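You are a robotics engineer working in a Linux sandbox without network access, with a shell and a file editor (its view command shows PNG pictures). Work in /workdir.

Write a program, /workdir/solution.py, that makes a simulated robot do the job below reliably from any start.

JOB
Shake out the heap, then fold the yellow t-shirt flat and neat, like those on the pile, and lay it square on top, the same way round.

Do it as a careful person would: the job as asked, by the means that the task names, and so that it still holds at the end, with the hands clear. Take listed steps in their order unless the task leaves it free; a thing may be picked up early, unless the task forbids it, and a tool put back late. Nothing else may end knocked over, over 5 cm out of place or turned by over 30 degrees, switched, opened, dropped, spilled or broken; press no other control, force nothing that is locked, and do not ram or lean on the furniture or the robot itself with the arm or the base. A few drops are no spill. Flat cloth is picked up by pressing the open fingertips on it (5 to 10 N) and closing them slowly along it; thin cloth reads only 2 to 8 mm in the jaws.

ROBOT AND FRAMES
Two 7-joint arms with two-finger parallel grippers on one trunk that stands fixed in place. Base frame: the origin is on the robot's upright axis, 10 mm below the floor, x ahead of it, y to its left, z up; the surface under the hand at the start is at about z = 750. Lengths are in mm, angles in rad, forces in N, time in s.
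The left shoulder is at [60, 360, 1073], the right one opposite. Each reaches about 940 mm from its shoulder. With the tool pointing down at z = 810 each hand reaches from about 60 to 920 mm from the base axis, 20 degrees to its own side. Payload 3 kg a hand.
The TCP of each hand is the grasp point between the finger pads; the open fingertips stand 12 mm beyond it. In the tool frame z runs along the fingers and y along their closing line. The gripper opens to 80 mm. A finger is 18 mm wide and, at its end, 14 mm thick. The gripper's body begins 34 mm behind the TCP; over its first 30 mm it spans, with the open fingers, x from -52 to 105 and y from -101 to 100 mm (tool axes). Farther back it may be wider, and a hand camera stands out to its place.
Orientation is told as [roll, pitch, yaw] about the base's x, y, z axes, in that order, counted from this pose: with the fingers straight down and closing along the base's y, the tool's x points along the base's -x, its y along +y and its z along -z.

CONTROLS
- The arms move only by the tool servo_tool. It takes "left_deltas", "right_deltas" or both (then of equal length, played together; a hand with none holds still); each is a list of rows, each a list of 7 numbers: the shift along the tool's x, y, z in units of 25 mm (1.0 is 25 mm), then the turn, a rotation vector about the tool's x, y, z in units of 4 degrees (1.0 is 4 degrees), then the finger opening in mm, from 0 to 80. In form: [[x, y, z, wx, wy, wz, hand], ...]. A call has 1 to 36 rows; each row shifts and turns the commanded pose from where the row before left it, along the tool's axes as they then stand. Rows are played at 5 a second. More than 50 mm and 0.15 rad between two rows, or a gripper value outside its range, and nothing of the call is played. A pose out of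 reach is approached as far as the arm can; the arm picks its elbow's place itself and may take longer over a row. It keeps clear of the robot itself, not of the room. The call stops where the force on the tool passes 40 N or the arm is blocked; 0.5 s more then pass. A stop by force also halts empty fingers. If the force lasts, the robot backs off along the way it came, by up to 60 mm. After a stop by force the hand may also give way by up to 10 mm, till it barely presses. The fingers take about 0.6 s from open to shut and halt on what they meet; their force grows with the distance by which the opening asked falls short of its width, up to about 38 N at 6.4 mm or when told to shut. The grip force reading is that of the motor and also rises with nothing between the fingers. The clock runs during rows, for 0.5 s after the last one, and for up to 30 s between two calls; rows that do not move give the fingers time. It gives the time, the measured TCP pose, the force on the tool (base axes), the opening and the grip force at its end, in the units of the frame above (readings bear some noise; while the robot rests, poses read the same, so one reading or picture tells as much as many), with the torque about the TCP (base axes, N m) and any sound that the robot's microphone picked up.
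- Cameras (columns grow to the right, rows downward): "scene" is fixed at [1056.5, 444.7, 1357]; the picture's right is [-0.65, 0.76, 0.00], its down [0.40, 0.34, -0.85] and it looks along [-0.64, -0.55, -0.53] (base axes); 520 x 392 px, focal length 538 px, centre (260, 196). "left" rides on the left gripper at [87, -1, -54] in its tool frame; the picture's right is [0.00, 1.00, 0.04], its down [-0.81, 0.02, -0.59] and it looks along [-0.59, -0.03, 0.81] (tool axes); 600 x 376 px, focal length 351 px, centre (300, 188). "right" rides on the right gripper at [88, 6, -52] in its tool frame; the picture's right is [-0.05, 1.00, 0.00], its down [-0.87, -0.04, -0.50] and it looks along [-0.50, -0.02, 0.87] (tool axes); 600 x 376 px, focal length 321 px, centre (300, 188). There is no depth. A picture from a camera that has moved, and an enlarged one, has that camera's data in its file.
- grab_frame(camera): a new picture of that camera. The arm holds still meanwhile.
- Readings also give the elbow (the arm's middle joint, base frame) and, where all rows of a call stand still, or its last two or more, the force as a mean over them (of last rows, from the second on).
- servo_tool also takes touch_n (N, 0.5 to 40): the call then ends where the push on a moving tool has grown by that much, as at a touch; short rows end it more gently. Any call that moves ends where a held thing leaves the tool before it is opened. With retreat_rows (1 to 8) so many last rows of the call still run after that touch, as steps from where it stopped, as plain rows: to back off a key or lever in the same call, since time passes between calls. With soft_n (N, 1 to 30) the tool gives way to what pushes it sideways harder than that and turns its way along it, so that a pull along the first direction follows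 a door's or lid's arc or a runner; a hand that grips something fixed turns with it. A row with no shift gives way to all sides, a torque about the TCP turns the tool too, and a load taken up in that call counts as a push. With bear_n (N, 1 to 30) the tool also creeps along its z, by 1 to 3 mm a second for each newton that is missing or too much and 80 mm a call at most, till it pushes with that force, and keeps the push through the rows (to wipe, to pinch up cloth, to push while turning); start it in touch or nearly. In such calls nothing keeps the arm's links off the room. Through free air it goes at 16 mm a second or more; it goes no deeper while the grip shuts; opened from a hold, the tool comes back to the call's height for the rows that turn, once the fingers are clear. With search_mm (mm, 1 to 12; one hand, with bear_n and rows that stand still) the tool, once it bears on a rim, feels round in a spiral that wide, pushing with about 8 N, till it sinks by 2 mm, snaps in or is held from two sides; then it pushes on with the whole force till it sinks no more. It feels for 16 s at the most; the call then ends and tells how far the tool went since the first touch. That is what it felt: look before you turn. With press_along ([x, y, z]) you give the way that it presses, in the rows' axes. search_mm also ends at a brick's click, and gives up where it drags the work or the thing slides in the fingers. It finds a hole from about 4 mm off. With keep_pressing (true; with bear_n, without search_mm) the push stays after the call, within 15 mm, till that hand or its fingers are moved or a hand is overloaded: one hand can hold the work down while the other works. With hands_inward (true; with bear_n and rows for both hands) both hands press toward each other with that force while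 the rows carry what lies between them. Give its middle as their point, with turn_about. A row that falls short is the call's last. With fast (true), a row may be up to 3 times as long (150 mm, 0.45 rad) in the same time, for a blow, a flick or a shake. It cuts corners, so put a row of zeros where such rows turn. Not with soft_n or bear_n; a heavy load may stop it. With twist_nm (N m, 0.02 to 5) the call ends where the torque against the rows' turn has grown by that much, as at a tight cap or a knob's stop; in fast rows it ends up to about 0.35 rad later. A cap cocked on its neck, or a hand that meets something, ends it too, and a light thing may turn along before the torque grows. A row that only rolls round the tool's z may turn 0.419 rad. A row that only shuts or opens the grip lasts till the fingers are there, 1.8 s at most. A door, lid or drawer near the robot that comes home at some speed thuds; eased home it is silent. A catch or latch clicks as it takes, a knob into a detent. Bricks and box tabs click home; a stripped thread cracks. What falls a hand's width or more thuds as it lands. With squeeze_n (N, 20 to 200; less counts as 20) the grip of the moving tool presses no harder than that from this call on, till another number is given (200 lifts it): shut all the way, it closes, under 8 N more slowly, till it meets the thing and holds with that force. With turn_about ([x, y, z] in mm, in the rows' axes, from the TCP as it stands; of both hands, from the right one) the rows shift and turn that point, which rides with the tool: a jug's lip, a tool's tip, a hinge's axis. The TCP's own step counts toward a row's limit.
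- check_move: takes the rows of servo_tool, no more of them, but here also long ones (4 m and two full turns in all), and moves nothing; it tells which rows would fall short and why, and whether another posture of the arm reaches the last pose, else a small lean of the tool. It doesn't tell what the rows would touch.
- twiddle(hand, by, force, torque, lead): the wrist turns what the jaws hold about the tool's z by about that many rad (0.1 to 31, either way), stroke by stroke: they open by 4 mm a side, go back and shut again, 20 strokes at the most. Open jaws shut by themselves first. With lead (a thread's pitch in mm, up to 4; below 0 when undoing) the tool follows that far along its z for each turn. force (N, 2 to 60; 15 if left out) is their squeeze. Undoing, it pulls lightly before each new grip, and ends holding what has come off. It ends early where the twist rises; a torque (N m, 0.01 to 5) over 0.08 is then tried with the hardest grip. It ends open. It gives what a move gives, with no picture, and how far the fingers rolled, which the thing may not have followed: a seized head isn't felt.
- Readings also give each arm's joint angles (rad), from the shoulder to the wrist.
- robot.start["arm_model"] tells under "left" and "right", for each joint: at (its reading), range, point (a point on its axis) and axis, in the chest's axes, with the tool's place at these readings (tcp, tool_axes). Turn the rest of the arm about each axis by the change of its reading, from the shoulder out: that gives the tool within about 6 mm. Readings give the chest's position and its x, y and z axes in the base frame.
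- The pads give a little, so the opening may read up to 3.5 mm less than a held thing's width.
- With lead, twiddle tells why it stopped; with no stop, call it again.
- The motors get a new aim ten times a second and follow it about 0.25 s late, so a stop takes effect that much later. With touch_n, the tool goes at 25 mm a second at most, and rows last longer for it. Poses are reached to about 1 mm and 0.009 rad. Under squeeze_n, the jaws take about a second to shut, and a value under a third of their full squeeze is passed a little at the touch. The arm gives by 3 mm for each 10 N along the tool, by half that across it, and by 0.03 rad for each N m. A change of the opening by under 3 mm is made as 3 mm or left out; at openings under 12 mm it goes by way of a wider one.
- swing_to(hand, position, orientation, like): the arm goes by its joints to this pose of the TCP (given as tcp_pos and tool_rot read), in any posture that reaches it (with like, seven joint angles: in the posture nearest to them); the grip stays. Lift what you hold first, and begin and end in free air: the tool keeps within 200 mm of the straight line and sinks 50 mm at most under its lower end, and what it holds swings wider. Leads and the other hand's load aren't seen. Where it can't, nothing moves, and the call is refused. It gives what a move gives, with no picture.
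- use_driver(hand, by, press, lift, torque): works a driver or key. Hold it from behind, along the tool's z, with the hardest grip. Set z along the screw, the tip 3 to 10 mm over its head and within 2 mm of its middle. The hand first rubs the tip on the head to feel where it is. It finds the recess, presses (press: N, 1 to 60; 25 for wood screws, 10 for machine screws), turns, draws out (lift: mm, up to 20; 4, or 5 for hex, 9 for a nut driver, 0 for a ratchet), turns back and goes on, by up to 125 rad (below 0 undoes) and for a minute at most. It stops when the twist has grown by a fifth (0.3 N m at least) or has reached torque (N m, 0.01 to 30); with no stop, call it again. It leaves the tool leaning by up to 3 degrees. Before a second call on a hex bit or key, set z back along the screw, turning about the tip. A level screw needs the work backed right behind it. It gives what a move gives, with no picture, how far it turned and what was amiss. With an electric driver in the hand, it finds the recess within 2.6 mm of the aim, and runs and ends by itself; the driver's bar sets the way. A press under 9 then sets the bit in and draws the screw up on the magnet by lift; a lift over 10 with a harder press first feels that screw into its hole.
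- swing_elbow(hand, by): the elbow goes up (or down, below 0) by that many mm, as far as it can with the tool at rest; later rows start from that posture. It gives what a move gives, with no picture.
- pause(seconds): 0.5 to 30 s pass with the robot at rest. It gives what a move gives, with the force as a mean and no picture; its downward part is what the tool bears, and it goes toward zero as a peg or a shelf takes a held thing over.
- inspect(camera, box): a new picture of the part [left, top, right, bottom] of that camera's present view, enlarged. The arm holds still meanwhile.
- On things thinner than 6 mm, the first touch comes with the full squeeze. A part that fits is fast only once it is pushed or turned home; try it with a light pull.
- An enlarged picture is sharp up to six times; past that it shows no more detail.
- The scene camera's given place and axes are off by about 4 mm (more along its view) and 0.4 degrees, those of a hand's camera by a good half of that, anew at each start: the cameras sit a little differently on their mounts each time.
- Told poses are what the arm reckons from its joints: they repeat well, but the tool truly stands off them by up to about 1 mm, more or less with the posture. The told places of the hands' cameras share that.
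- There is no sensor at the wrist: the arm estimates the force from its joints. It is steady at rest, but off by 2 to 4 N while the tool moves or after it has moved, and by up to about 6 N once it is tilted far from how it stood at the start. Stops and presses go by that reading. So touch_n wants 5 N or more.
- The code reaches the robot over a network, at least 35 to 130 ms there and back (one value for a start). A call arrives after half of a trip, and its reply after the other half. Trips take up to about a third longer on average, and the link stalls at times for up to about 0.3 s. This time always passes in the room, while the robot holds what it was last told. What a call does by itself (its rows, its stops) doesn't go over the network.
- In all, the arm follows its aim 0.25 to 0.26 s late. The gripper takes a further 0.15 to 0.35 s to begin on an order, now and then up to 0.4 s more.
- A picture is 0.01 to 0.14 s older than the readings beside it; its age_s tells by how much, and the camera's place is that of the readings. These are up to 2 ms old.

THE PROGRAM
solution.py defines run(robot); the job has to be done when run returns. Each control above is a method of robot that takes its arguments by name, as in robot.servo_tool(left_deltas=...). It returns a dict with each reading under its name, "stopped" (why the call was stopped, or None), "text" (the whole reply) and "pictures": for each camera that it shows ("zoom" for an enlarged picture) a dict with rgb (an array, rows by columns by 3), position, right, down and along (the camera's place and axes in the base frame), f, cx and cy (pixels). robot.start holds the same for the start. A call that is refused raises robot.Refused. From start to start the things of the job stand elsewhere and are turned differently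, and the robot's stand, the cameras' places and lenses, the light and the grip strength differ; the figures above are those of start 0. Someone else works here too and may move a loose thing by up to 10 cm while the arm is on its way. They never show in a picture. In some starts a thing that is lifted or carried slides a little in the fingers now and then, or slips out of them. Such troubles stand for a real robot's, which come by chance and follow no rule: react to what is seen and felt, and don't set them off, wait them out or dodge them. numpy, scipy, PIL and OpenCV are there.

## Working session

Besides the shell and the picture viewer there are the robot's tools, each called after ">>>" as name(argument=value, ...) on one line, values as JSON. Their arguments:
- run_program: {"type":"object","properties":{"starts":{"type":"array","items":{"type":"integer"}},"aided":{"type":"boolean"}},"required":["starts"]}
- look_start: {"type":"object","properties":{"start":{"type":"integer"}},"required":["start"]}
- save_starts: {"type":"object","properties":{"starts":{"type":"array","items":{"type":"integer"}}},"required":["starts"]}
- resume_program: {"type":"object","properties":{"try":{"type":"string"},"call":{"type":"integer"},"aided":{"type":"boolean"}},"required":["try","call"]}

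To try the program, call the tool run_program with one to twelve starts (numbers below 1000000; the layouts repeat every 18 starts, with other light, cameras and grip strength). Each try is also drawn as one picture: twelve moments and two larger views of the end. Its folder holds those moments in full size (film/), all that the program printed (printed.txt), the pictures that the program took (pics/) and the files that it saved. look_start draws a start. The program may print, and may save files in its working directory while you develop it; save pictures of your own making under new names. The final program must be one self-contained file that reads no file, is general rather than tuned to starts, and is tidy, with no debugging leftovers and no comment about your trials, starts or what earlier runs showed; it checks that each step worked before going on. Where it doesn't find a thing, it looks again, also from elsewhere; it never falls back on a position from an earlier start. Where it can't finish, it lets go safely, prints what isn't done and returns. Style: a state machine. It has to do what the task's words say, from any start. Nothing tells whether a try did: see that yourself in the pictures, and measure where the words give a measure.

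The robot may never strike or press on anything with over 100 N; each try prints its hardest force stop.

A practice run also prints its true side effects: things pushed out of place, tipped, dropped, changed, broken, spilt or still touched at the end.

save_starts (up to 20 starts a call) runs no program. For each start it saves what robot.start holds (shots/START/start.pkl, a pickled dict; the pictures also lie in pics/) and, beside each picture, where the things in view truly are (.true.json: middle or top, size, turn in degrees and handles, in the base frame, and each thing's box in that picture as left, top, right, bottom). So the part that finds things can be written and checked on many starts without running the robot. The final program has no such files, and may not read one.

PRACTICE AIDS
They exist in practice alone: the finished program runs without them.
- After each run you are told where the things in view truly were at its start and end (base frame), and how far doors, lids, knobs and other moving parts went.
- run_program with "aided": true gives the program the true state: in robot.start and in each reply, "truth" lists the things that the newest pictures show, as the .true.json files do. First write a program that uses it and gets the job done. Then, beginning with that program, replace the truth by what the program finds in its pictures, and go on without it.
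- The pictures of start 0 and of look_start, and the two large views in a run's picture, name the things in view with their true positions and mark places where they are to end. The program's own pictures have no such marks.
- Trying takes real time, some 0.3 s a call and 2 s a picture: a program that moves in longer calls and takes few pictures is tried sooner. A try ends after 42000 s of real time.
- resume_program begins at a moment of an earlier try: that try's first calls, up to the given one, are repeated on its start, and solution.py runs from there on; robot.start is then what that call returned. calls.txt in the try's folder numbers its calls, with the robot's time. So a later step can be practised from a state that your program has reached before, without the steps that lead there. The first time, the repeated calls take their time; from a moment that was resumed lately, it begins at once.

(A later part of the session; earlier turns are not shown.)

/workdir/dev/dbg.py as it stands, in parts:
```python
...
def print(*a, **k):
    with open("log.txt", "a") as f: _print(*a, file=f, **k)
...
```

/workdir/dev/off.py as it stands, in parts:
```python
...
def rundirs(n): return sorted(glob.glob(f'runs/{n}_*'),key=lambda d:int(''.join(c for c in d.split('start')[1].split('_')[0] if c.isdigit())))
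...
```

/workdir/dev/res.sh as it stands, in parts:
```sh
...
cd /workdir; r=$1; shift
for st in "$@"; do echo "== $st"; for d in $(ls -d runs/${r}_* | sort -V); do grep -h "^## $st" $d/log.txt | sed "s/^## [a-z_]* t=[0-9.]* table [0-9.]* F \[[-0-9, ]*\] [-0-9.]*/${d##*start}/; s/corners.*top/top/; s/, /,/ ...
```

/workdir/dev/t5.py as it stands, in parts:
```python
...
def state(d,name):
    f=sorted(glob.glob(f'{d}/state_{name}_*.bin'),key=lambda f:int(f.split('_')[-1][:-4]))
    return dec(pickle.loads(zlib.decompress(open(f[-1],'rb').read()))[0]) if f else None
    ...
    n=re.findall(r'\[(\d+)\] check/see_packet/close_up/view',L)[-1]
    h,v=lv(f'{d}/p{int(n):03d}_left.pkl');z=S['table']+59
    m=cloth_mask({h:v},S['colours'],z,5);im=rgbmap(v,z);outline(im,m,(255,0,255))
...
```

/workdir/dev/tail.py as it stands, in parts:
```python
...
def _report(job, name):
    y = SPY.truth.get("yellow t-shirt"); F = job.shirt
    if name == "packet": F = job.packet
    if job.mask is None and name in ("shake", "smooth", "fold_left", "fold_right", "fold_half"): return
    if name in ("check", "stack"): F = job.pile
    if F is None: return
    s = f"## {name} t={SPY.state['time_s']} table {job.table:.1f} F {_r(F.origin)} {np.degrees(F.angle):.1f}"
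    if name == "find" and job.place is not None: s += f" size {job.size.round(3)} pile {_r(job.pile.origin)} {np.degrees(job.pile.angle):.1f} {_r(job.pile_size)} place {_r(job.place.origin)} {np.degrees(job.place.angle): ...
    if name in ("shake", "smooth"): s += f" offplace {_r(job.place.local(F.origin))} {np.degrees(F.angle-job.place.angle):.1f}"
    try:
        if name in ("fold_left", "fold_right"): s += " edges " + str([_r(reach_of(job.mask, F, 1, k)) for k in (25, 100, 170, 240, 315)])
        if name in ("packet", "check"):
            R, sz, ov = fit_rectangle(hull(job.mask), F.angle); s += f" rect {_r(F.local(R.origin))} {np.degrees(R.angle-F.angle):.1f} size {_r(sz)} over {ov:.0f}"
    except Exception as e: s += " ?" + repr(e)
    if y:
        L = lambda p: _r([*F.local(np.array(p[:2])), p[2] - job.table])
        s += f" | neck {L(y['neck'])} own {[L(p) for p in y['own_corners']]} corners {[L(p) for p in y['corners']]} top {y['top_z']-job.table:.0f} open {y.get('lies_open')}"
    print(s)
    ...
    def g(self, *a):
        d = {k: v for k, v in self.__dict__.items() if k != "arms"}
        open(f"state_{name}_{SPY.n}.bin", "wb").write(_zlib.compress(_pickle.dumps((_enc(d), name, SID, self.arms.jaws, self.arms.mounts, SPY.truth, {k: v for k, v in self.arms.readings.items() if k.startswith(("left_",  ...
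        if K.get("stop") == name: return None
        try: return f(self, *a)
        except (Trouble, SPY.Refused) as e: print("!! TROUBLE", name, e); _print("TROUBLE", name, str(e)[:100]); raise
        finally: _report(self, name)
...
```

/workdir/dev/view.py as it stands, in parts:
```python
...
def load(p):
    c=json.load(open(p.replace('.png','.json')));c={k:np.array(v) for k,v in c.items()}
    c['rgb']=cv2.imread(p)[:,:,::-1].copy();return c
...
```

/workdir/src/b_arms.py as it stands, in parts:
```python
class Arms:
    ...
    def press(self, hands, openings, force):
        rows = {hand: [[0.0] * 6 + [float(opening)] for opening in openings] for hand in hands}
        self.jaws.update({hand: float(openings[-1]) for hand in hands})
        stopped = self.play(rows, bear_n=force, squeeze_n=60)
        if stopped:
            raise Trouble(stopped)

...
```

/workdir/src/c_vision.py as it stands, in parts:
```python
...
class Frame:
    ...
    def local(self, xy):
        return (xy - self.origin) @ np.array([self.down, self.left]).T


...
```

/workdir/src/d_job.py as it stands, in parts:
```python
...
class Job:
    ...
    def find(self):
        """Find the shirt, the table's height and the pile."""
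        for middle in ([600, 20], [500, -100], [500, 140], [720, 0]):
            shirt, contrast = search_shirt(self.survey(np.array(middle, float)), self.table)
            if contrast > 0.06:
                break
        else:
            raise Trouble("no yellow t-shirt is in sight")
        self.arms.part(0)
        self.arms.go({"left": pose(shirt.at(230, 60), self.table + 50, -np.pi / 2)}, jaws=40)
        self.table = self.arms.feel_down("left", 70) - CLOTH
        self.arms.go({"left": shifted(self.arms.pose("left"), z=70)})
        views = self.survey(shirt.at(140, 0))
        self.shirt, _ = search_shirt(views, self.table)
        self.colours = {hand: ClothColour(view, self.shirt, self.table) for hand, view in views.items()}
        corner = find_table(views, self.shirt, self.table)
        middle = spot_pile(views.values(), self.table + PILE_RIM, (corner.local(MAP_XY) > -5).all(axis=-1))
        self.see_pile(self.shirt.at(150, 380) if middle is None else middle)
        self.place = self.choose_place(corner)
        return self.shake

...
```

View /workdir/pics/sheet.png

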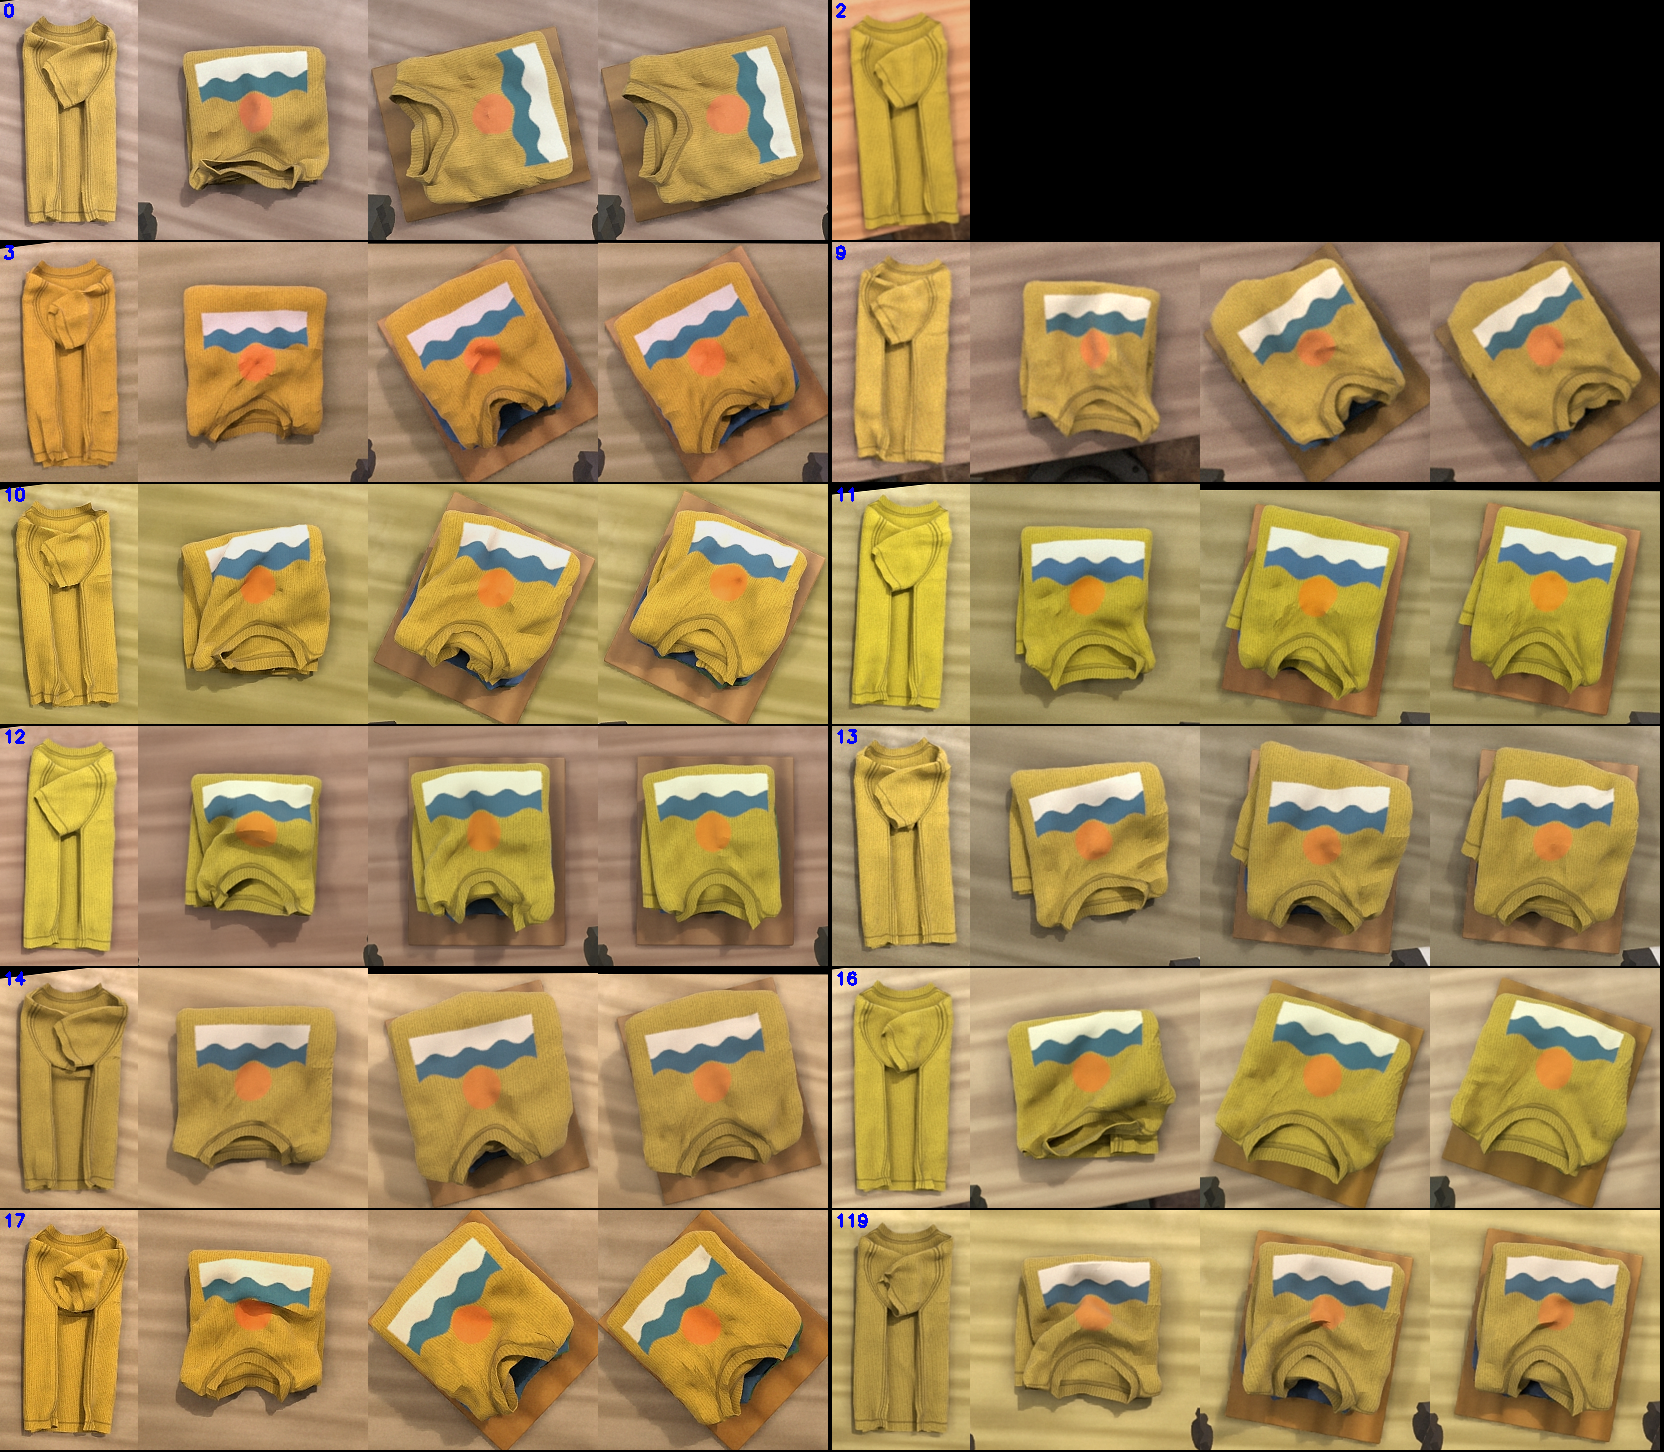

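```bash
cd /workdir; f() { sed 's/ r[0-9]* / /; s/  t=/ t/; s/Fz/F/g' | cut -c1-${1:-330}; }; echo == 2; grep -h "^## find\|^## fold_right\|fold_right/fold_side/enter \|fold_right/fold_side  \|fold_half/\(take/enter\|take/pinch\|carry\)\|put_back\|TROUBLE" runs/017_start2/log.txt | f 400 | head -16; for s in 12 3; do echo == $s;  grep -h "fold_half/\(take/pinch/press\|carry\)" runs/017_start$s/log.txt | f 230; done; echo others; for s in 0 9 10 11 13 14 16 17 119; do grep -h "fold_half/carry" runs/017_start$s/log.txt | f 230; done; echo == 0; grep -h "_pat" runs/017_start0/log.txt | tail -2 | f 400
```

```text
== 2
## find t=21.1 table 748.0 F [523, -39] 16.0 size [1. 1.] pile [617, 397] 42.6 [172, 161] place [807, 24] 183.5 | neck [0, -4, 1] own [[347, -130, 3], [339, 138, 5], [70, 206, 4], [79, -210, 3]] corners [[347, -130, 3], [339, 138, 5], [70, 206, 4], [79, -210, 3]] top 9 open 1.0
!! TROUBLE fold_right the left hand fell short by 28 mm
[54] put_back/stroke_off t81.8 | l [477, -20, 838] F-1 o49.9 g0 q1.1,0.4,-0.3,2.3,-0.7,0.3,-1.6 | r [707, 85, 856] F-2 o49.9 g0 q0.7,1.1,-0.2,1.0,0.2,1.1,-2.7 NOTE left hand out of reach, approached as far as the arm can: row 2 (row 2: the arm would meet the other arm; short by 23.0 mm and 0.0 rad)
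[55] put_back/stroke_off t83.5 | l [477, -11, 908] F-1 o49.9 g0 q1.4,0.3,-0.7,2.3,-0.4,0.4,-1.9 | r [707, 74, 925] F-0 o49.9 g0 q0.7,0.9,-0.2,1.0,0.2,1.2,-2.7 
## fold_right t=90.1 table 748.0 F [795, 49] 185.8 edges [[-97, 52], [-96, 56], [-96, 56], [-96, 58], [-95, 58]] | neck [1, -20, 1] own [[333, -50, 20], [326, 10, 17], [67, -66, 8], [69, 20, 18]] corners [[7, 53, 15], [333, 59, 7], [337, -92, 8], [10, -94, 12]] top 23 open 0.55
[61] fold_half/take/enter t93.1 | l [782, 82, 822] F-0 o43.8 g0 q0.4,1.0,-0.2,1.2,0.7,0.9,-1.6 | r [792, -32, 821] F-2 o43.8 g0 q0.5,1.2,-0.3,0.8,0.8,1.2,-1.6 
[64] fold_half/take/pinch t95.2 | l [782, 84, 768] F1 o43.8 g0 q0.4,1.1,-0.2,1.2,0.7,0.9,-1.6 | r [793, -31, 768] F0 o43.8 g0 q0.5,1.4,-0.3,0.7,0.8,1.1,-1.6 
[65] fold_half/take/pinch/press t101.5 | l [783, 81, 766] F8 o3.2 g45 q0.4,1.1,-0.2,1.1,0.7,0.9,-1.6 | r [792, -27, 766] F8 o5.4 g6 q0.4,1.4,-0.3,0.7,0.7,1.1,-1.6 
[66] fold_half/carry t103.4 | l [750, 81, 834] F-1 o3.0 g45 q0.1,0.9,0.3,1.5,0.3,0.7,-1.4 | r [761, -36, 834] F-1 o0.0 g34 q0.5,1.0,-0.3,1.2,0.8,1.0,-1.7 NOTE stopped in row 4 (right hand): the held thing left the tool; the commanded pose is now the measured one
!! TROUBLE fold_half stopped in row 4 (right hand): the held thing left the tool; the commanded pose is now the measured one
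[67] put_back t104.9 | l [782, 84, 778] F0 o3.0 g45 q0.1,1.1,0.3,1.2,0.2,0.8,-1.4 | r [792, -32, 777] F0 o0.0 g35 q0.4,1.3,-0.2,0.7,0.7,1.1,-1.6 
[68] put_back/stroke_off t106.8 | l [782, 94, 847] F2 o49.9 g0 q0.1,1.0,0.3,1.3,0.2,0.9,-1.4 | r [791, -41, 848] F-1 o49.8 g0 q0.5,1.1,-0.2,0.9,0.7,1.2,-1.6 
[73] fold_half/take/enter t113.4 | l [797, 91, 822] F-1 o46.1 g0 q0.1,1.1,0.3,1.1,0.2,0.9,-1.4 | r [806, -25, 823] F-1 o45.8 g0 q0.4,1.4,-0.2,0.5,0.7,1.3,-1.5 
[76] fold_half/take/pinch t114.7 | l [799, 90, 786] F-0 o46.1 g0 q0.1,1.2,0.3,1.1,0.2,0.9,-1.4 | r [804, -26, 803] F0 o45.8 g0 q0.4,1.4,-0.2,0.4,0.7,1.3,-1.5 NOTE right hand out of reach, approached as far as the arm can: row 2 (row 2: the arm is stretched; short by 19.0 mm and 0.0 rad)
!! TROUBLE fold_half the left hand fell short by 19 mm
[77] put_back/stroke_off t116.8 | l [799, 100, 855] F-0 o49.9 g0 q0.1,1.0,0.3,1.2,0.2,0.9,-1.4 | r [804, -36, 873] F-0 o49.8 g0 q0.4,1.2,-0.2,0.8,0.7,1.2,-1.5 
== 12
[69] fold_half/take/pinch/press t111.5 | l [747, 41, 752] F7 o3.7 g24 q0.4,1.1,-0.0,1.2,0.6,0.8,-1.6 | r [743, -68, 752] F7 o8.2 g5 q0.4,1.0,-0.1,1.3,0.7,0.8,-1.7 
[70] fold_half/carry t115.5 | l [478, 51, 802] F-1 o3.7 g24 q-0.0,0.5,0.6,2.4,0.3,0.2,-1.4 | r [475, -66, 802] F-0 o3.7 g24 q0.6,0.4,0.1,2.4,1.0,0.3,-1.9 NOTE stops so far: 1 stopped in row 14 (left hand): the arm was blocked (arm
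[81] fold_half/take/pinch/press t132.7 | l [759, 43, 752] F6 o4.4 g24 q0.1,1.2,0.4,1.2,0.0,0.8,-1.4 | r [756, -66, 752] F8 o4.1 g24 q0.4,1.1,-0.1,1.3,0.7,0.8,-1.7 NOTE stops so far: 1
[82] fold_half/carry t136.1 | l [498, 58, 770] F0 o4.4 g24 q-0.0,0.6,0.5,2.3,0.2,0.1,-1.3 | r [494, -56, 772] F1 o3.7 g24 q0.6,0.5,0.1,2.3,1.0,0.3,-1.9 NOTE stops so far: 1
== 3
[73] fold_half/take/pinch/press t107.7 | l [737, 69, 750] F6 o6.7 g7 q0.1,1.1,0.4,1.4,0.2,0.7,-1.4 | r [740, -41, 750] F7 o4.9 g6 q0.5,1.1,-0.1,1.3,0.7,0.8,-1.7 
[74] fold_half/carry t111.1 | l [473, 65, 792] F0 o5.6 g4 q-0.0,0.5,0.6,2.5,0.3,0.1,-1.4 | r [477, -50, 793] F-0 o3.8 g4 q0.6,0.4,0.0,2.3,1.0,0.3,-1.9 NOTE stops so far: 1 stopped in row 14 (left hand): the arm was blocked (arm ne
[85] fold_half/take/pinch/press t127.8 | l [746, 66, 750] F7 o5.0 g29 q0.0,1.1,0.4,1.3,0.1,0.7,-1.4 | r [745, -45, 750] F7 o3.8 g30 q0.4,1.1,-0.1,1.3,0.7,0.8,-1.6 NOTE stops so far: 1
[86] fold_half/carry t132.0 | l [490, 76, 771] F3 o5.0 g29 q-0.1,0.6,0.6,2.4,0.2,0.1,-1.4 | r [486, -40, 768] F2 o3.8 g29 q0.6,0.5,0.1,2.3,1.1,0.3,-1.9 NOTE stops so far: 1
others
[74] fold_half/carry t111.9 | l [477, 56, 787] F2 o5.3 g4 q0.6,0.5,0.1,2.3,1.0,0.3,-1.9 | r [479, -60, 787] F1 o2.5 g38 q-0.0,0.5,0.6,2.4,0.2,0.1,-1.3 
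[70] fold_half/carry t117.3 | l [488, 63, 771] F0 o3.0 g38 q-0.1,0.6,0.6,2.4,-0.0,0.1,-1.2 | r [484, -53, 773] F1 o5.9 g6 q0.7,0.5,-0.1,2.3,1.2,0.3,-2.0 
[81] fold_half/carry t124.3 | l [480, 55, 774] F-3 o3.4 g40 q0.1,0.6,0.5,2.4,0.5,0.1,-1.5 | r [488, -61, 774] F3 o1.9 g40 q0.1,0.6,0.5,2.4,0.4,0.1,-1.6 
[70] fold_half/carry t107.4 | l [485, 60, 780] F3 o3.5 g42 q0.0,0.5,0.5,2.4,0.3,0.1,-1.5 | r [477, -56, 780] F2 o3.0 g41 q0.1,0.5,0.5,2.4,0.4,0.1,-1.4 
[77] fold_half/carry t124.8 | l [476, 57, 778] F-0 o4.1 g33 q0.4,0.5,0.3,2.3,0.9,0.2,-1.8 | r [482, -58, 778] F1 o2.6 g33 q-0.0,0.6,0.6,2.4,0.2,0.1,-1.4 
[77] fold_half/carry t125.1 | l [475, 54, 778] F2 o4.4 g34 q0.1,0.5,0.5,2.4,0.4,0.1,-1.5 | r [472, -62, 777] F0 o2.4 g34 q0.2,0.5,0.5,2.4,0.7,0.1,-1.6 
[63] fold_half/carry t102.0 | l [469, 71, 776] F0 o3.0 g30 q0.1,0.5,0.5,2.4,0.5,0.1,-1.6 | r [469, -43, 775] F0 o2.3 g29 q0.1,0.6,0.5,2.4,0.5,0.1,-1.5 
[63] fold_half/carry t99.3 | l [472, 51, 778] F3 o3.5 g42 q0.0,0.6,0.6,2.4,0.2,0.1,-1.4 | r [468, -65, 777] F1 o2.9 g43 q0.4,0.5,0.3,2.4,1.0,0.2,-1.9 
[64] fold_half/carry t100.7 | l [478, 53, 783] F0 o3.4 g25 q0.1,0.5,0.5,2.4,0.5,0.1,-1.5 | r [475, -62, 782] F-0 o3.4 g18 q0.1,0.5,0.5,2.4,0.6,0.1,-1.6 
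== 0
[146] check/_pat t238.9 | l [642, 319, 870] F-0 o79.7 g0 q-1.1,1.5,1.5,2.0,-1.5,1.5,-3.6 
[147] check/_pat t240.5 | l [638, 328, 869] F1 o39.7 g0 q-1.2,1.7,1.7,2.0,-1.7,1.7,-3.6 NOTE left hand out of reach, approached as far as the arm can: row 2 (row 2: joint 2, 7 at its end (1 is at the shoulder); short by 13.0 mm and 0.017 rad)
```

```bash
cd /workdir && cat > dev/t7.py <<'EOF'
from t5 import *
A=[]
for r in sys.argv[1:]:
  for d in rundirs(r):
    S=state(d,'stack');L=open(d+'/log.txt').read()
    if not S or 'TROUBLE fold_half' in L: continue
    F=S['shirt']
    a=re.findall(r'\[(\d+)\] fold_half/take/confirm_cloth/view',L)[0];b=re.findall(r'\[(\d+)\] stack/see_packet/close_up/view',L)[0]
    T=[pickle.load(open(f'{d}/p{int(n):03d}_left.pkl','rb'))['truth']['yellow t-shirt'] for n in (a,b)]
    q=[F.local(np.array([t['neck'],*t['own_corners'][:2]])[:,:2]) for t in T]
    o=re.search(r'fold_half/take/pinch/press.* o([\d.]+) g(\d+).* o([\d.]+) g(\d+)',L).groups()
    row=np.r_[q[0][0,1],q[1][0,1],q[0][1:,1],q[1][1:,1],(q[1]-q[0])[1:,0].mean(),q[1][0,0]-q[1][1:,0].mean(),T[1]['neck'][2]-S['table']];A.append(row)
    print(d[5:].replace('start',''),row.round().astype(int),o)
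print('neck t before,after | hem t before, after | hem ds | overshoot | neck z',np.mean(A,0),np.std(A,0))
EOF
python3 dev/t7.py 015 016 017
```

```text
015_1 [ -3  -1 -35  19 -17  31 -20   3  18] ('4.3', '23', '8.4', '4')
015_2 [  5   6 -28  36 -18  40 -17  16  24] ('6.1', '7', '2.2', '19')
015_3 [  6  12 -31  30 -30  23 -16  16   6] ('7.4', '7', '4.0', '29')
015_4 [ -7  -3 -37  26 -31  28 -19   4   6] ('3.8', '40', '5.7', '6')
015_5 [  2   2 -37  39 -39  28 -19  10  19] ('5.9', '6', '2.0', '43')
015_6 [ -6  -6 -32  26 -17  36 -21  14  31] ('4.7', '24', '3.4', '25')
015_7 [-10 -21 -37  32 -19  45 -21  22   0] ('4.3', '29', '5.0', '29')
015_8 [  8   9 -25  26 -30  18 -19  -6  42] ('4.1', '39', '3.3', '14')
015_101 [ -2  -5 -24  24 -20  11 -19  10  20] ('6.2', '6', '2.5', '37')
015_119 [ -2   1 -29  28 -17  41 -19 -13  24] ('6.5', '7', '7.9', '5')
015_137 [ -1 -10 -28  26 -11  25 -18  20   7] ('3.6', '39', '3.6', '33')
016_1 [ -5 -11 -31  25 -22  35 -20  24   4] ('4.8', '23', '7.9', '3')
016_2 [  4   1 -32  29 -45  19 -19   7  37] ('5.0', '13', '1.9', '45')
016_3 [  3   3 -36  24 -29  25 -14  19   1] ('6.7', '6', '2.3', '29')
016_4 [ -4  -5 -36  30 -18  38 -16  18   4] ('3.8', '40', '6.8', '6')
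016_5 [ -2  -4 -36  34 -31  28 -18   6  14] ('7.1', '5', '1.4', '43')
016_6 [ -5 -11 -23  14 -20  16 -17  21  15] ('7.0', '4', '7.4', '5')
016_7 [ -7  -9 -32  28 -17  41 -19  17   7] ('3.9', '29', '6.7', '6')
016_8 [  8  12 -32  25 -17  22 -19  21   7] ('4.1', '39', '3.3', '39')
016_15 [  1  -2 -31  23 -26  27 -18   8  24] ('7.0', '4', '2.7', '23')
016_101 [ -1  -7 -34  28 -31  26 -16  27   2] ('4.7', '24', '3.1', '37')
016_119 [ -3  -6 -30  24 -20  24 -20 -22  34] ('7.4', '6', '7.2', '4')
016_137 [ -2  -5 -20  24 -12  19 -19  25   4] ('6.8', '9', '3.2', '39')
017_0 [  3  -2 -33  31 -33  26 -18  -6  35] ('6.2', '8', '2.8', '38')
017_9 [-13 -18 -23  33 -15  34 -17  17  18] ('3.0', '38', '6.5', '9')
017_10 [ -3  -4 -33  35 -21  46 -19   4  22] ('3.5', '40', '1.9', '40')
017_11 [ -3 -13 -26  24 -23  28 -17  25  25] ('6.5', '6', '3.2', '42')
017_13 [  1  -9 -28  33 -16  46 -18  29  12] ('4.1', '33', '2.9', '32')
017_14 [ -1   0 -37  28 -35  16 -17  28   8] ('4.6', '34', '2.4', '33')
017_16 [ -2  -8 -32  23 -34  25 -18 -19  36] ('6.2', '5', '7.1', '4')
017_17 [  5   3 -27  30 -31  21 -19   8   7] ('7.3', '5', '3.1', '43')
017_119 [ -2  -1 -33  32 -18  39 -21   7  11] ('3.6', '25', '3.4', '19')
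neck t before,after | hem t before, after | hem ds | overshoot | neck z [ -1.16  -3.53 -30.87  27.83 -23.8   28.99 -18.32  11.32  16.27] [ 4.82  7.48  4.56  5.01  8.2   9.17  1.61 13.   11.85]
```

```bash
cd /workdir && for r in $(ls runs | cut -c1-3 | sort -u); do f=$(ls runs/${r}_*/solution.py | head -1); echo "$r: $(grep -h squeeze_n $f | sed 's/^ *//' | cut -c1-170 | tr '\n' '|')"; done; awk '/def pinch/,/def check_hold/' $(ls runs/014_*/solution.py | head -1); grep -h "pinch" runs/014_start{3,4,5}/log.txt | grep -v "o[3-7][0-9]\.\|o80" | sed 's/ q[-0-9.,]*//g; s/ r[0-9]* / /' | cut -c1-150 | head -24
```

```text
002: 
004: 
005: 
007: b.play({h: [b.pose(h)] * 5 for h in goals}, bear_n=force, squeeze_n=60, grips={h: [w[h]] * 3 + [0, 0] for h in goals}, tag="pinch")|
008: b.play({h: [b.pose(h)] * 5 for h in goals}, bear_n=force, squeeze_n=60, grips={h: [w[h]] * 3 + [0, 0] for h in goals}, tag="pinch")|
009: 
010: stopped = self.play(rows, bear_n=force, squeeze_n=60)|
011: stopped = self.play(rows, bear_n=force, squeeze_n=60)|
012: stopped = self.play(rows, bear_n=force, squeeze_n=60)|
013: stopped = self.play(rows, bear_n=force, squeeze_n=60)|self.play({hand: [[0.0, 0.0, -0.06, 0.0, 0.0, 0.0, 0.0]] for hand in grips}, squeeze_n=squeeze)|
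014: stopped = self.play(rows, bear_n=force, squeeze_n=squeeze)|
015: stopped = self.play(rows, bear_n=force, squeeze_n=60)|
016: stopped = self.play(rows, bear_n=force, squeeze_n=60)|
017: stopped = self.play(rows, bear_n=force, squeeze_n=60)|
    def pinch(self, grips, width, force=7, steps=0):
        """Press the open fingertips on the cloth and close them along it."""
        self.go(grips, 20.0, width)
        if steps:
            self.press(grips, [width] * 2 + list(np.linspace(width, 0, steps + 1)) + [0], force, 200)
        else:
            self.press(grips, [width] * 3 + [0] * 2, force)
        self.check_hold(grips)

    def check_hold(self, hands):
[18] shake/take/pinch/press  t=26.1 | l [402, 129, 746] Fz8 o2.3 g29 | r [485, -144, 746] Fz6 o2.3 g29 
[29] fold_left/fold_side/take/pinch/press  t=48.4 | l [656, 206, 747] Fz8 o2.0 g28 | r [444, 138, 749] Fz9 o2.3 g29 
[39] fold_right/fold_side/take/pinch/press  t=66.2 | l [440, -102, 748] Fz6 o3.2 g29 | r [659, -174, 747] Fz7 o1.8 g29 
[49] fold_half/take/pinch/press  t=85.0 | l [733, 73, 750] Fz2 o9.5 g2 | r [736, -36, 751] Fz5 o10.1 g1 NOTE stopped in row 6 (left hand): the held th
[18] shake/take/pinch/press  t=27.8 | l [470, 100, 751] Fz11 o2.2 g40 | r [570, -166, 751] Fz6 o2.4 g40 
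[36] fold_left/fold_side/take/pinch/press  t=65.1 | l [684, 183, 752] Fz6 o1.6 g40 | r [463, 116, 753] Fz8 o2.2 g40 
[46] fold_right/fold_side/take/pinch/press  t=83.6 | l [447, -121, 754] Fz6 o2.4 g40 | r [664, -196, 752] Fz7 o2.7 g40 
[56] fold_half/take/pinch/press  t=104.8 | l [751, 41, 755] Fz7 o4.1 g40 | r [748, -67, 754] Fz8 o4.1 g40 
[68] stack/pinch/press  t=128.5 | l [577, -3, 752] Fz9 o4.3 g40 
[18] shake/take/pinch/press  t=27.4 | l [522, 172, 762] Fz4 o2.2 g43 | r [487, -111, 762] Fz6 o2.3 g44 
[30] fold_left/fold_side/take/pinch/press  t=54.7 | l [659, 174, 762] Fz7 o2.2 g43 | r [450, 83, 764] Fz8 o2.4 g43 
[40] fold_right/fold_side/take/pinch/press  t=72.7 | l [466, -154, 764] Fz10 o2.0 g43 | r [684, -207, 761] Fz7 o1.9 g43 
[50] fold_half/take/pinch/press  t=95.2 | l [750, 34, 765] Fz8 o3.8 g43 | r [757, -76, 765] Fz6 o3.4 g30 
[62] stack/pinch/press  t=119.3 | l [601, -38, 764] Fz8 o4.1 g42 ls: cannot access 'runs/002_*/solution.py': No such file or directory
```

```bash
cd /workdir && awk '/def pinch/,/def check_hold/' $(ls runs/013_*/solution.py | head -1); for d in runs/013_*; do grep -h "fold_half.*\(pinch\|carry\)" $d/log.txt | grep -v "o[3-7][0-9]\.\|o80" | sed 's/ q[-0-9.,]*//g; s/ r[0-9]* / /; s/\[[-0-9, ]*\]//g; s/fold_half.//; s/ | [lr] //g' | cut -c1-70 | tr '\n' ' ' | cut -c1-230; grep -h "## variant" $d/log.txt | grep -o "squeeze[^,]*"; echo; done | grep -v '^$'
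```

```text
    def pinch(self, grips, width, force=7):
        """Press the open fingertips on the cloth and close them along it."""
        self.go(grips, 20.0, width)
        self.press(grips, [width] * 3 + [0] * 2, force)
        for squeeze in (200, 50):
            if min(self.readings[hand + "_grip_force"] for hand in grips) < 15:
                self.play({hand: [[0.0, 0.0, -0.06, 0.0, 0.0, 0.0, 0.0]] for hand in grips}, squeeze_n=squeeze)
        self.check_hold(grips)

    def check_hold(self, hands):
 take/pinch/press  t=94.0 Fz8 o5.8 g15 Fz8 o4.1 g23   take/pinch  t=94.8 Fz5 o5.7 g15 Fz6 o4.1 g23   take/pinch  t=95.6 Fz3 o5.6 g15 Fz4 o4.0 g22   carry  t=99.4 Fz1 o5.3 g14 Fz-1 o4.0 g23  
 take/pinch/press  t=86.9 Fz7 o7.7 g5 Fz7 o3.6 g25   take/pinch  t=87.7 Fz6 o7.4 g5 Fz5 o3.6 g25   take/pinch  t=88.5 Fz4 o7.2 g4 Fz4 o3.6 g25   carry  t=92.7 Fz-0 o3.8 g25 Fz0 o3.4 g25  
 take/pinch/press  t=81.6 Fz7 o3.5 g23 Fz8 o3.1 g23   carry  t=85.5 Fz2 o3.1 g23 Fz-0 o3.1 g23  
 take/pinch/press  t=96.2 Fz8 o6.7 g7 Fz7 o2.8 g43   take/pinch  t=97.0 Fz6 o6.7 g8 Fz6 o2.8 g43   take/pinch  t=97.8 Fz5 o6.7 g7 Fz5 o2.8 g43   carry  t=102.6 Fz2 o6.2 g7 Fz2 o2.8 g43  
 take/pinch/press  t=89.0 Fz8 o3.2 g25 Fz8 o7.7 g5   take/pinch  t=89.8 Fz6 o3.2 g25 Fz6 o7.6 g5   take/pinch  t=90.6 Fz4 o3.2 g25 Fz4 o7.4 g5   carry  t=94.6 Fz1 o3.2 g25 Fz1 o3.4 g25  
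 take/pinch/press  t=97.2 Fz7 o6.7 g6 Fz7 o6.5 g4   take/pinch  t=98.0 Fz6 o6.6 g6 Fz6 o6.4 g4   take/pinch  t=99.0 Fz2 o6.4 g6 Fz3 o6.2 g3   carry  t=102.6 Fz-1 o5.6 g3 Fz2 o3.5 g29  
 take/pinch/press  t=88.8 Fz8 o7.0 g10 Fz8 o3.0 g39   take/pinch  t=89.6 Fz6 o6.7 g10 Fz6 o3.0 g39   take/pinch  t=90.3 Fz4 o6.7 g10 Fz4 o3.0 g39   carry  t=94.2 Fz-0 o5.5 g4 Fz1 o3.0 g39  
```

```bash
cd /workdir && grep -h "steps" $(ls runs/014_*/solution.py | head -1) | cut -c1-260; for d in runs/014_*; do echo -n "${d##*start} "; grep -h "fold_half.*\(pinch\|carry\)" $d/log.txt | grep -v "o[3-7][0-9]\.\|o80" | sed 's/ q[-0-9.,]*//g; s/ r[0-9]* / /; s/\[[-0-9, ]*\]//g; s/fold_half.//; s/ | [lr] //g; s/take.pinch.//; s/ t=[0-9.]*//; s/Fz[-0-9]* //g' | cut -c1-90 | tr '\n' ' ' | cut -c1-330; echo; done | grep -v '^$'
```

```text
    def pinch(self, grips, width, force=7, steps=0):
        if steps:
            self.press(grips, [width] * 2 + list(np.linspace(width, 0, steps + 1)) + [0], force, 200)
        """Let go and brush over the pinched edge, by (distance, rise) steps along each hand's way."""
        steps = ndimage.uniform_filter1d(total / np.maximum(count, len(stations) / 2), 3)
        return steps.max(), offsets[2 + steps.argmax()]
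         pile_open=50, pile_path=((8, 6), (30, 35), (40, 70)), pile_end=26, steps=4, sweep=2, sweep_z=4, by=1, fold_bite=30, inset={1: 16, -1: 25})
    def take(self, grips, width, steps=0):
        self.arms.pinch(grips, width, steps=steps)
        self.take(grips, width, K["steps"])
        arms.pinch({"left": grip}, width, 9, K["steps"])
1  press  o4.8 g23 o4.2 g23 NOTE the right forearm leant on something, up to 7 N  carry  o4.7 g23 o4.0 g23 NOTE the left forearm leant on something, up to 8 N stops so far 
101  press  o3.7 g37 o3.7 g12   carry  o3.7 g37 o3.7 g13  
119  press  o4.8 g8 o3.4 g25   carry  o3.6 g25 o3.4 g25  
137  press  o3.6 g39 o4.4 g39   carry  o3.6 g39 o4.4 g39  
15  press  o3.9 g23 o3.9 g7   carry  o3.5 g24 o3.5 g6  
2  press  o3.5 g45 o2.6 g6   carry  o3.4 g45 o2.2 g5  
3  press  o9.5 g2 o10.1 g1 NOTE stopped in row 6 (left hand): the held thing left the tool;  
4  press  o4.1 g40 o4.1 g40   carry  o4.1 g40 o4.1 g40  
5  press  o3.8 g43 o3.4 g30   carry  o3.7 g43 o3.4 g30  
6  press  o4.1 g25 o3.2 g25   carry  o3.8 g25 o3.2 g25  
7  press  o4.6 g29 o4.2 g29   carry  o4.3 g29 o4.2 g28  
8  press  o4.4 g39 o4.1 g39   carry  o4.4 g39 o3.7 g39  
```

```bash
cd /workdir && cat dev/mock.py | cut -c1-220; cat dev/lay.py | cut -c1-220
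```

```text
import pickle,json,sys,numpy as np,runpy,copy
from scipy.spatial.transform import Rotation as Rot
R0=np.diag([-1.,1,-1])
class Robot:
    class Refused(Exception): pass
    def __init__(s,n):
        s.start=pickle.load(open(f'shots/{n}/start.pkl','rb'));th={}
        for c in ('scene','left','right'):
            for t in json.load(open(f'shots/{n}/pics/000_{c}.true.json'))['things']: th[t['name']]=t
        s.start['truth']=list(th.values());s.s={k:v for k,v in s.start.items()};s.s['pictures']={}
    def servo_tool(s,left_deltas=None,right_deltas=None,fast=False,**kw):
        s.s=dict(s.s)
        if left_deltas and right_deltas: assert len(left_deltas)==len(right_deltas)
        for h,rows in (('left',left_deltas),('right',right_deltas)):
            if not rows: continue
            assert 1<=len(rows)<=36
            p=np.array(s.s[h+'_tcp_pos']);R=Rot.from_euler('xyz',s.s[h+'_tool_rot']).as_matrix()@R0
            for r in rows:
                r=np.array(r);k=3 if fast else 1
                assert np.linalg.norm(r[:3])*25<=50*k and np.linalg.norm(r[3:6])*np.radians(4)<=.15*k and 0<=r[6]<=80,r
                p=p+R@r[:3]*25;R=R@Rot.from_rotvec(r[3:6]*np.radians(4)).as_matrix()
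            s.s[h+'_tcp_pos']=p.round(1).tolist();s.s[h+'_tool_rot']=Rot.from_matrix(R@R0.T).as_euler('xyz').tolist();s.s[h+'_opening']=max(3.,rows[-1][6]);s.s[h+'_grip_force']=38. if rows[-1][6]<1 else 0.
        s.s['time_s']=round(s.s['time_s']+.5+.2*len(left_deltas or right_deltas),1)
        return s.s
    def grab_frame(s,camera): return {'pictures':{camera:s.start['pictures'][camera]} if camera=='scene' else Lazy(s,camera),'stopped':None}
    def inspect(s,camera,box): return {'pictures':{'zoom':s.start['pictures'][camera]},'stopped':None}
    def check_move(s,**k): return {'text':'every row is in reach','stopped':None}
    def pause(s,seconds): return s.s
def Lazy(s,h):
    p=dict(s.start['pictures'][h]);Ra=Rot.from_euler('xyz',s.start[h+'_tool_rot']).as_matrix();Rb=Rot.from_euler('xyz',s.s[h+'_tool_rot']).as_matrix();M=Rb@Ra.T
    p['position']=M@(np.array(p['position'])-s.start[h+'_tcp_pos'])+s.s[h+'_tcp_pos']
    for k in('right','down','along'):p[k]=M@np.array(p[k])
    return {h:p}
if __name__=='__main__':
    import io,contextlib
    for n in sys.argv[1:]:
        r=Robot(int(n))
        with contextlib.redirect_stdout(io.StringIO()): runpy.run_path('solution.py')['run'](r)
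        print(n,'ok',r.s['time_s'],end='; ')
import sys;sys.path.insert(0,'dev')
from view import *
ims=[]
for s in range(18):
    th={}
    for c in ('scene','left','right'):
        for t in json.load(open(f'shots/{s}/pics/000_{c}.true.json'))['things']: th[t['name']]=t
    y=th['yellow t-shirt'];b=th['linen board'];oc=np.array(y['own_corners']);o=np.array(y['neck'][:2]);u=(oc[0]+oc[1])[:2]/2-o;u/=np.linalg.norm(u);v=np.array([-u[1],u[0]]);a=np.arctan2(u[1],u[0])
    bc=np.array(b['centre'][:2]);ya=np.radians(b['yaw']);e1=np.array([np.cos(ya),np.sin(ya)]);e2=np.array([-e1[1],e1[0]])
    cs=[bc+i*100*e1+j*120*e2-o for i in(-1,1) for j in(-1,1)];m=min(cs,key=lambda c:c@v)
    print(s,'neck',o,'ang %.0f'%np.degrees(a),'board s,t %.0f %.0f'%((bc-o)@u,(bc-o)@v),'relyaw %.0f'%(b['yaw']-np.degrees(a)-90),'near corner %.0f %.0f'%(m@u,m@v))
    acc=None
    for c in ('scene','left','right'):
        im=ortho(load(f'shots/{s}/pics/000_{c}.png'),o+u*200+v*80,b['foot_top_z'][0],400,3,a)
        acc=im if acc is None else np.where(im.sum(2,keepdims=True)>0,im,acc)
    cv2.putText(acc,str(s),(4,24),0,.8,(0,0,255),2);ims.append(acc)
sheet(ims,'pics/sheet.png',6,266)
```

```bash
cd /workdir && cat > dev/t8.py <<'EOF'
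from t5 import *
st=pickle.load(open('shots/2/start.pkl','rb'));M=st['arm_model']['right']
print({k:v for k,v in M.items() if k!='joints'}) if isinstance(M,dict) else None
for j in (M['joints'] if isinstance(M,dict) and 'joints' in M else M): print(j)
EOF
python3 dev/t8.py | cut -c1-700; grep -h "^## find" runs/017_*/log.txt | sed 's/|.*//' | cut -c 16-150
```

```text
{'at': [0.19827, -0.21921, 0.11921, 2.56005, 0.03665, 0.80006, 0.29025], 'range': [[-2.86234, 2.86234], [-1.72788, 1.72788], [-2.86234, 2.86234], [0.10472, 3.03687], [-2.86234, 2.86234], [-0.57596, 3.12414], [-3.64774, 2.07694]], 'point': [[60.0, -360.0, 0.0], [60.0, -360.0, 0.0], [-7.4, -373.5, 308.4], [69.1, -348.2, 326.3], [387.2, -250.3, 117.7], [387.2, -250.3, 117.7], [471.5, -225.2, 10.7]], 'axis': [[0.0, 0.0, 1.0], [-0.1969, 0.9804, 0.0], [-0.2131, -0.0428, 0.9761], [-0.3094, 0.9506, -0.0259], [0.6872, 0.2047, -0.697], [-0.2851, 0.9585, 0.0004], [-0.0007, 0.0002, -1.0]], 'slides': [False, False, False, False, False, False, False], 'tcp': [471.4, -225.2, -89.3], 'tool_axes': [[-1.0, 0.
at
range
point
axis
slides
tcp
tool_axes
table 750.2 F [445, 49] 344.0 size [1. 1.] pile [626, 384] 283.4 [170, 158] place [768, 0] 180.0 
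table 735.7 F [432, 26] 0.0 size [1. 1.] pile [632, 470] -25.2 [168, 156] place [768, 0] 180.0 
table 743.3 F [355, -4] 356.0 size [1. 1.] pile [502, 415] -10.2 [168, 156] place [768, 0] 180.0 
table 743.6 F [349, -4] 356.0 size [1. 1.] pile [499, 415] -9.6 [169, 157] place [768, 0] 180.0 
table 733.8 F [408, 32] 0.0 size [1. 1.] pile [577, 408] 0.2 [168, 156] place [768, 0] 180.0 
table 740.5 F [385, 67] 344.0 size [1. 1.] pile [597, 425] -5.2 [169, 158] place [768, 0] 180.0 
table 741.7 F [349, 61] 344.0 size [1. 1.] pile [581, 445] 15.6 [174, 162] place [768, 0] 180.0 
table 737.3 F [404, -21] 8.0 size [1. 1.] pile [529, 423] -18.1 [171, 159] place [768, 11] 180.0 
table 739.2 F [318, 32] 0.0 size [1. 1.] pile [501, 424] 46.7 [169, 158] place [768, 0] 180.0 
table 748.0 F [523, -39] 16.0 size [1. 1.] pile [617, 397] 42.6 [172, 161] place [807, 24] 183.5 
table 732.0 F [397, -15] 16.0 size [1. 1.] pile [504, 401] 29.8 [169, 157] place [768, 10] 180.0 
table 735.0 F [498, 38] 0.0 size [1. 1.] pile [568, 432] 36.5 [170, 158] place [779, 1] 180.0 
```

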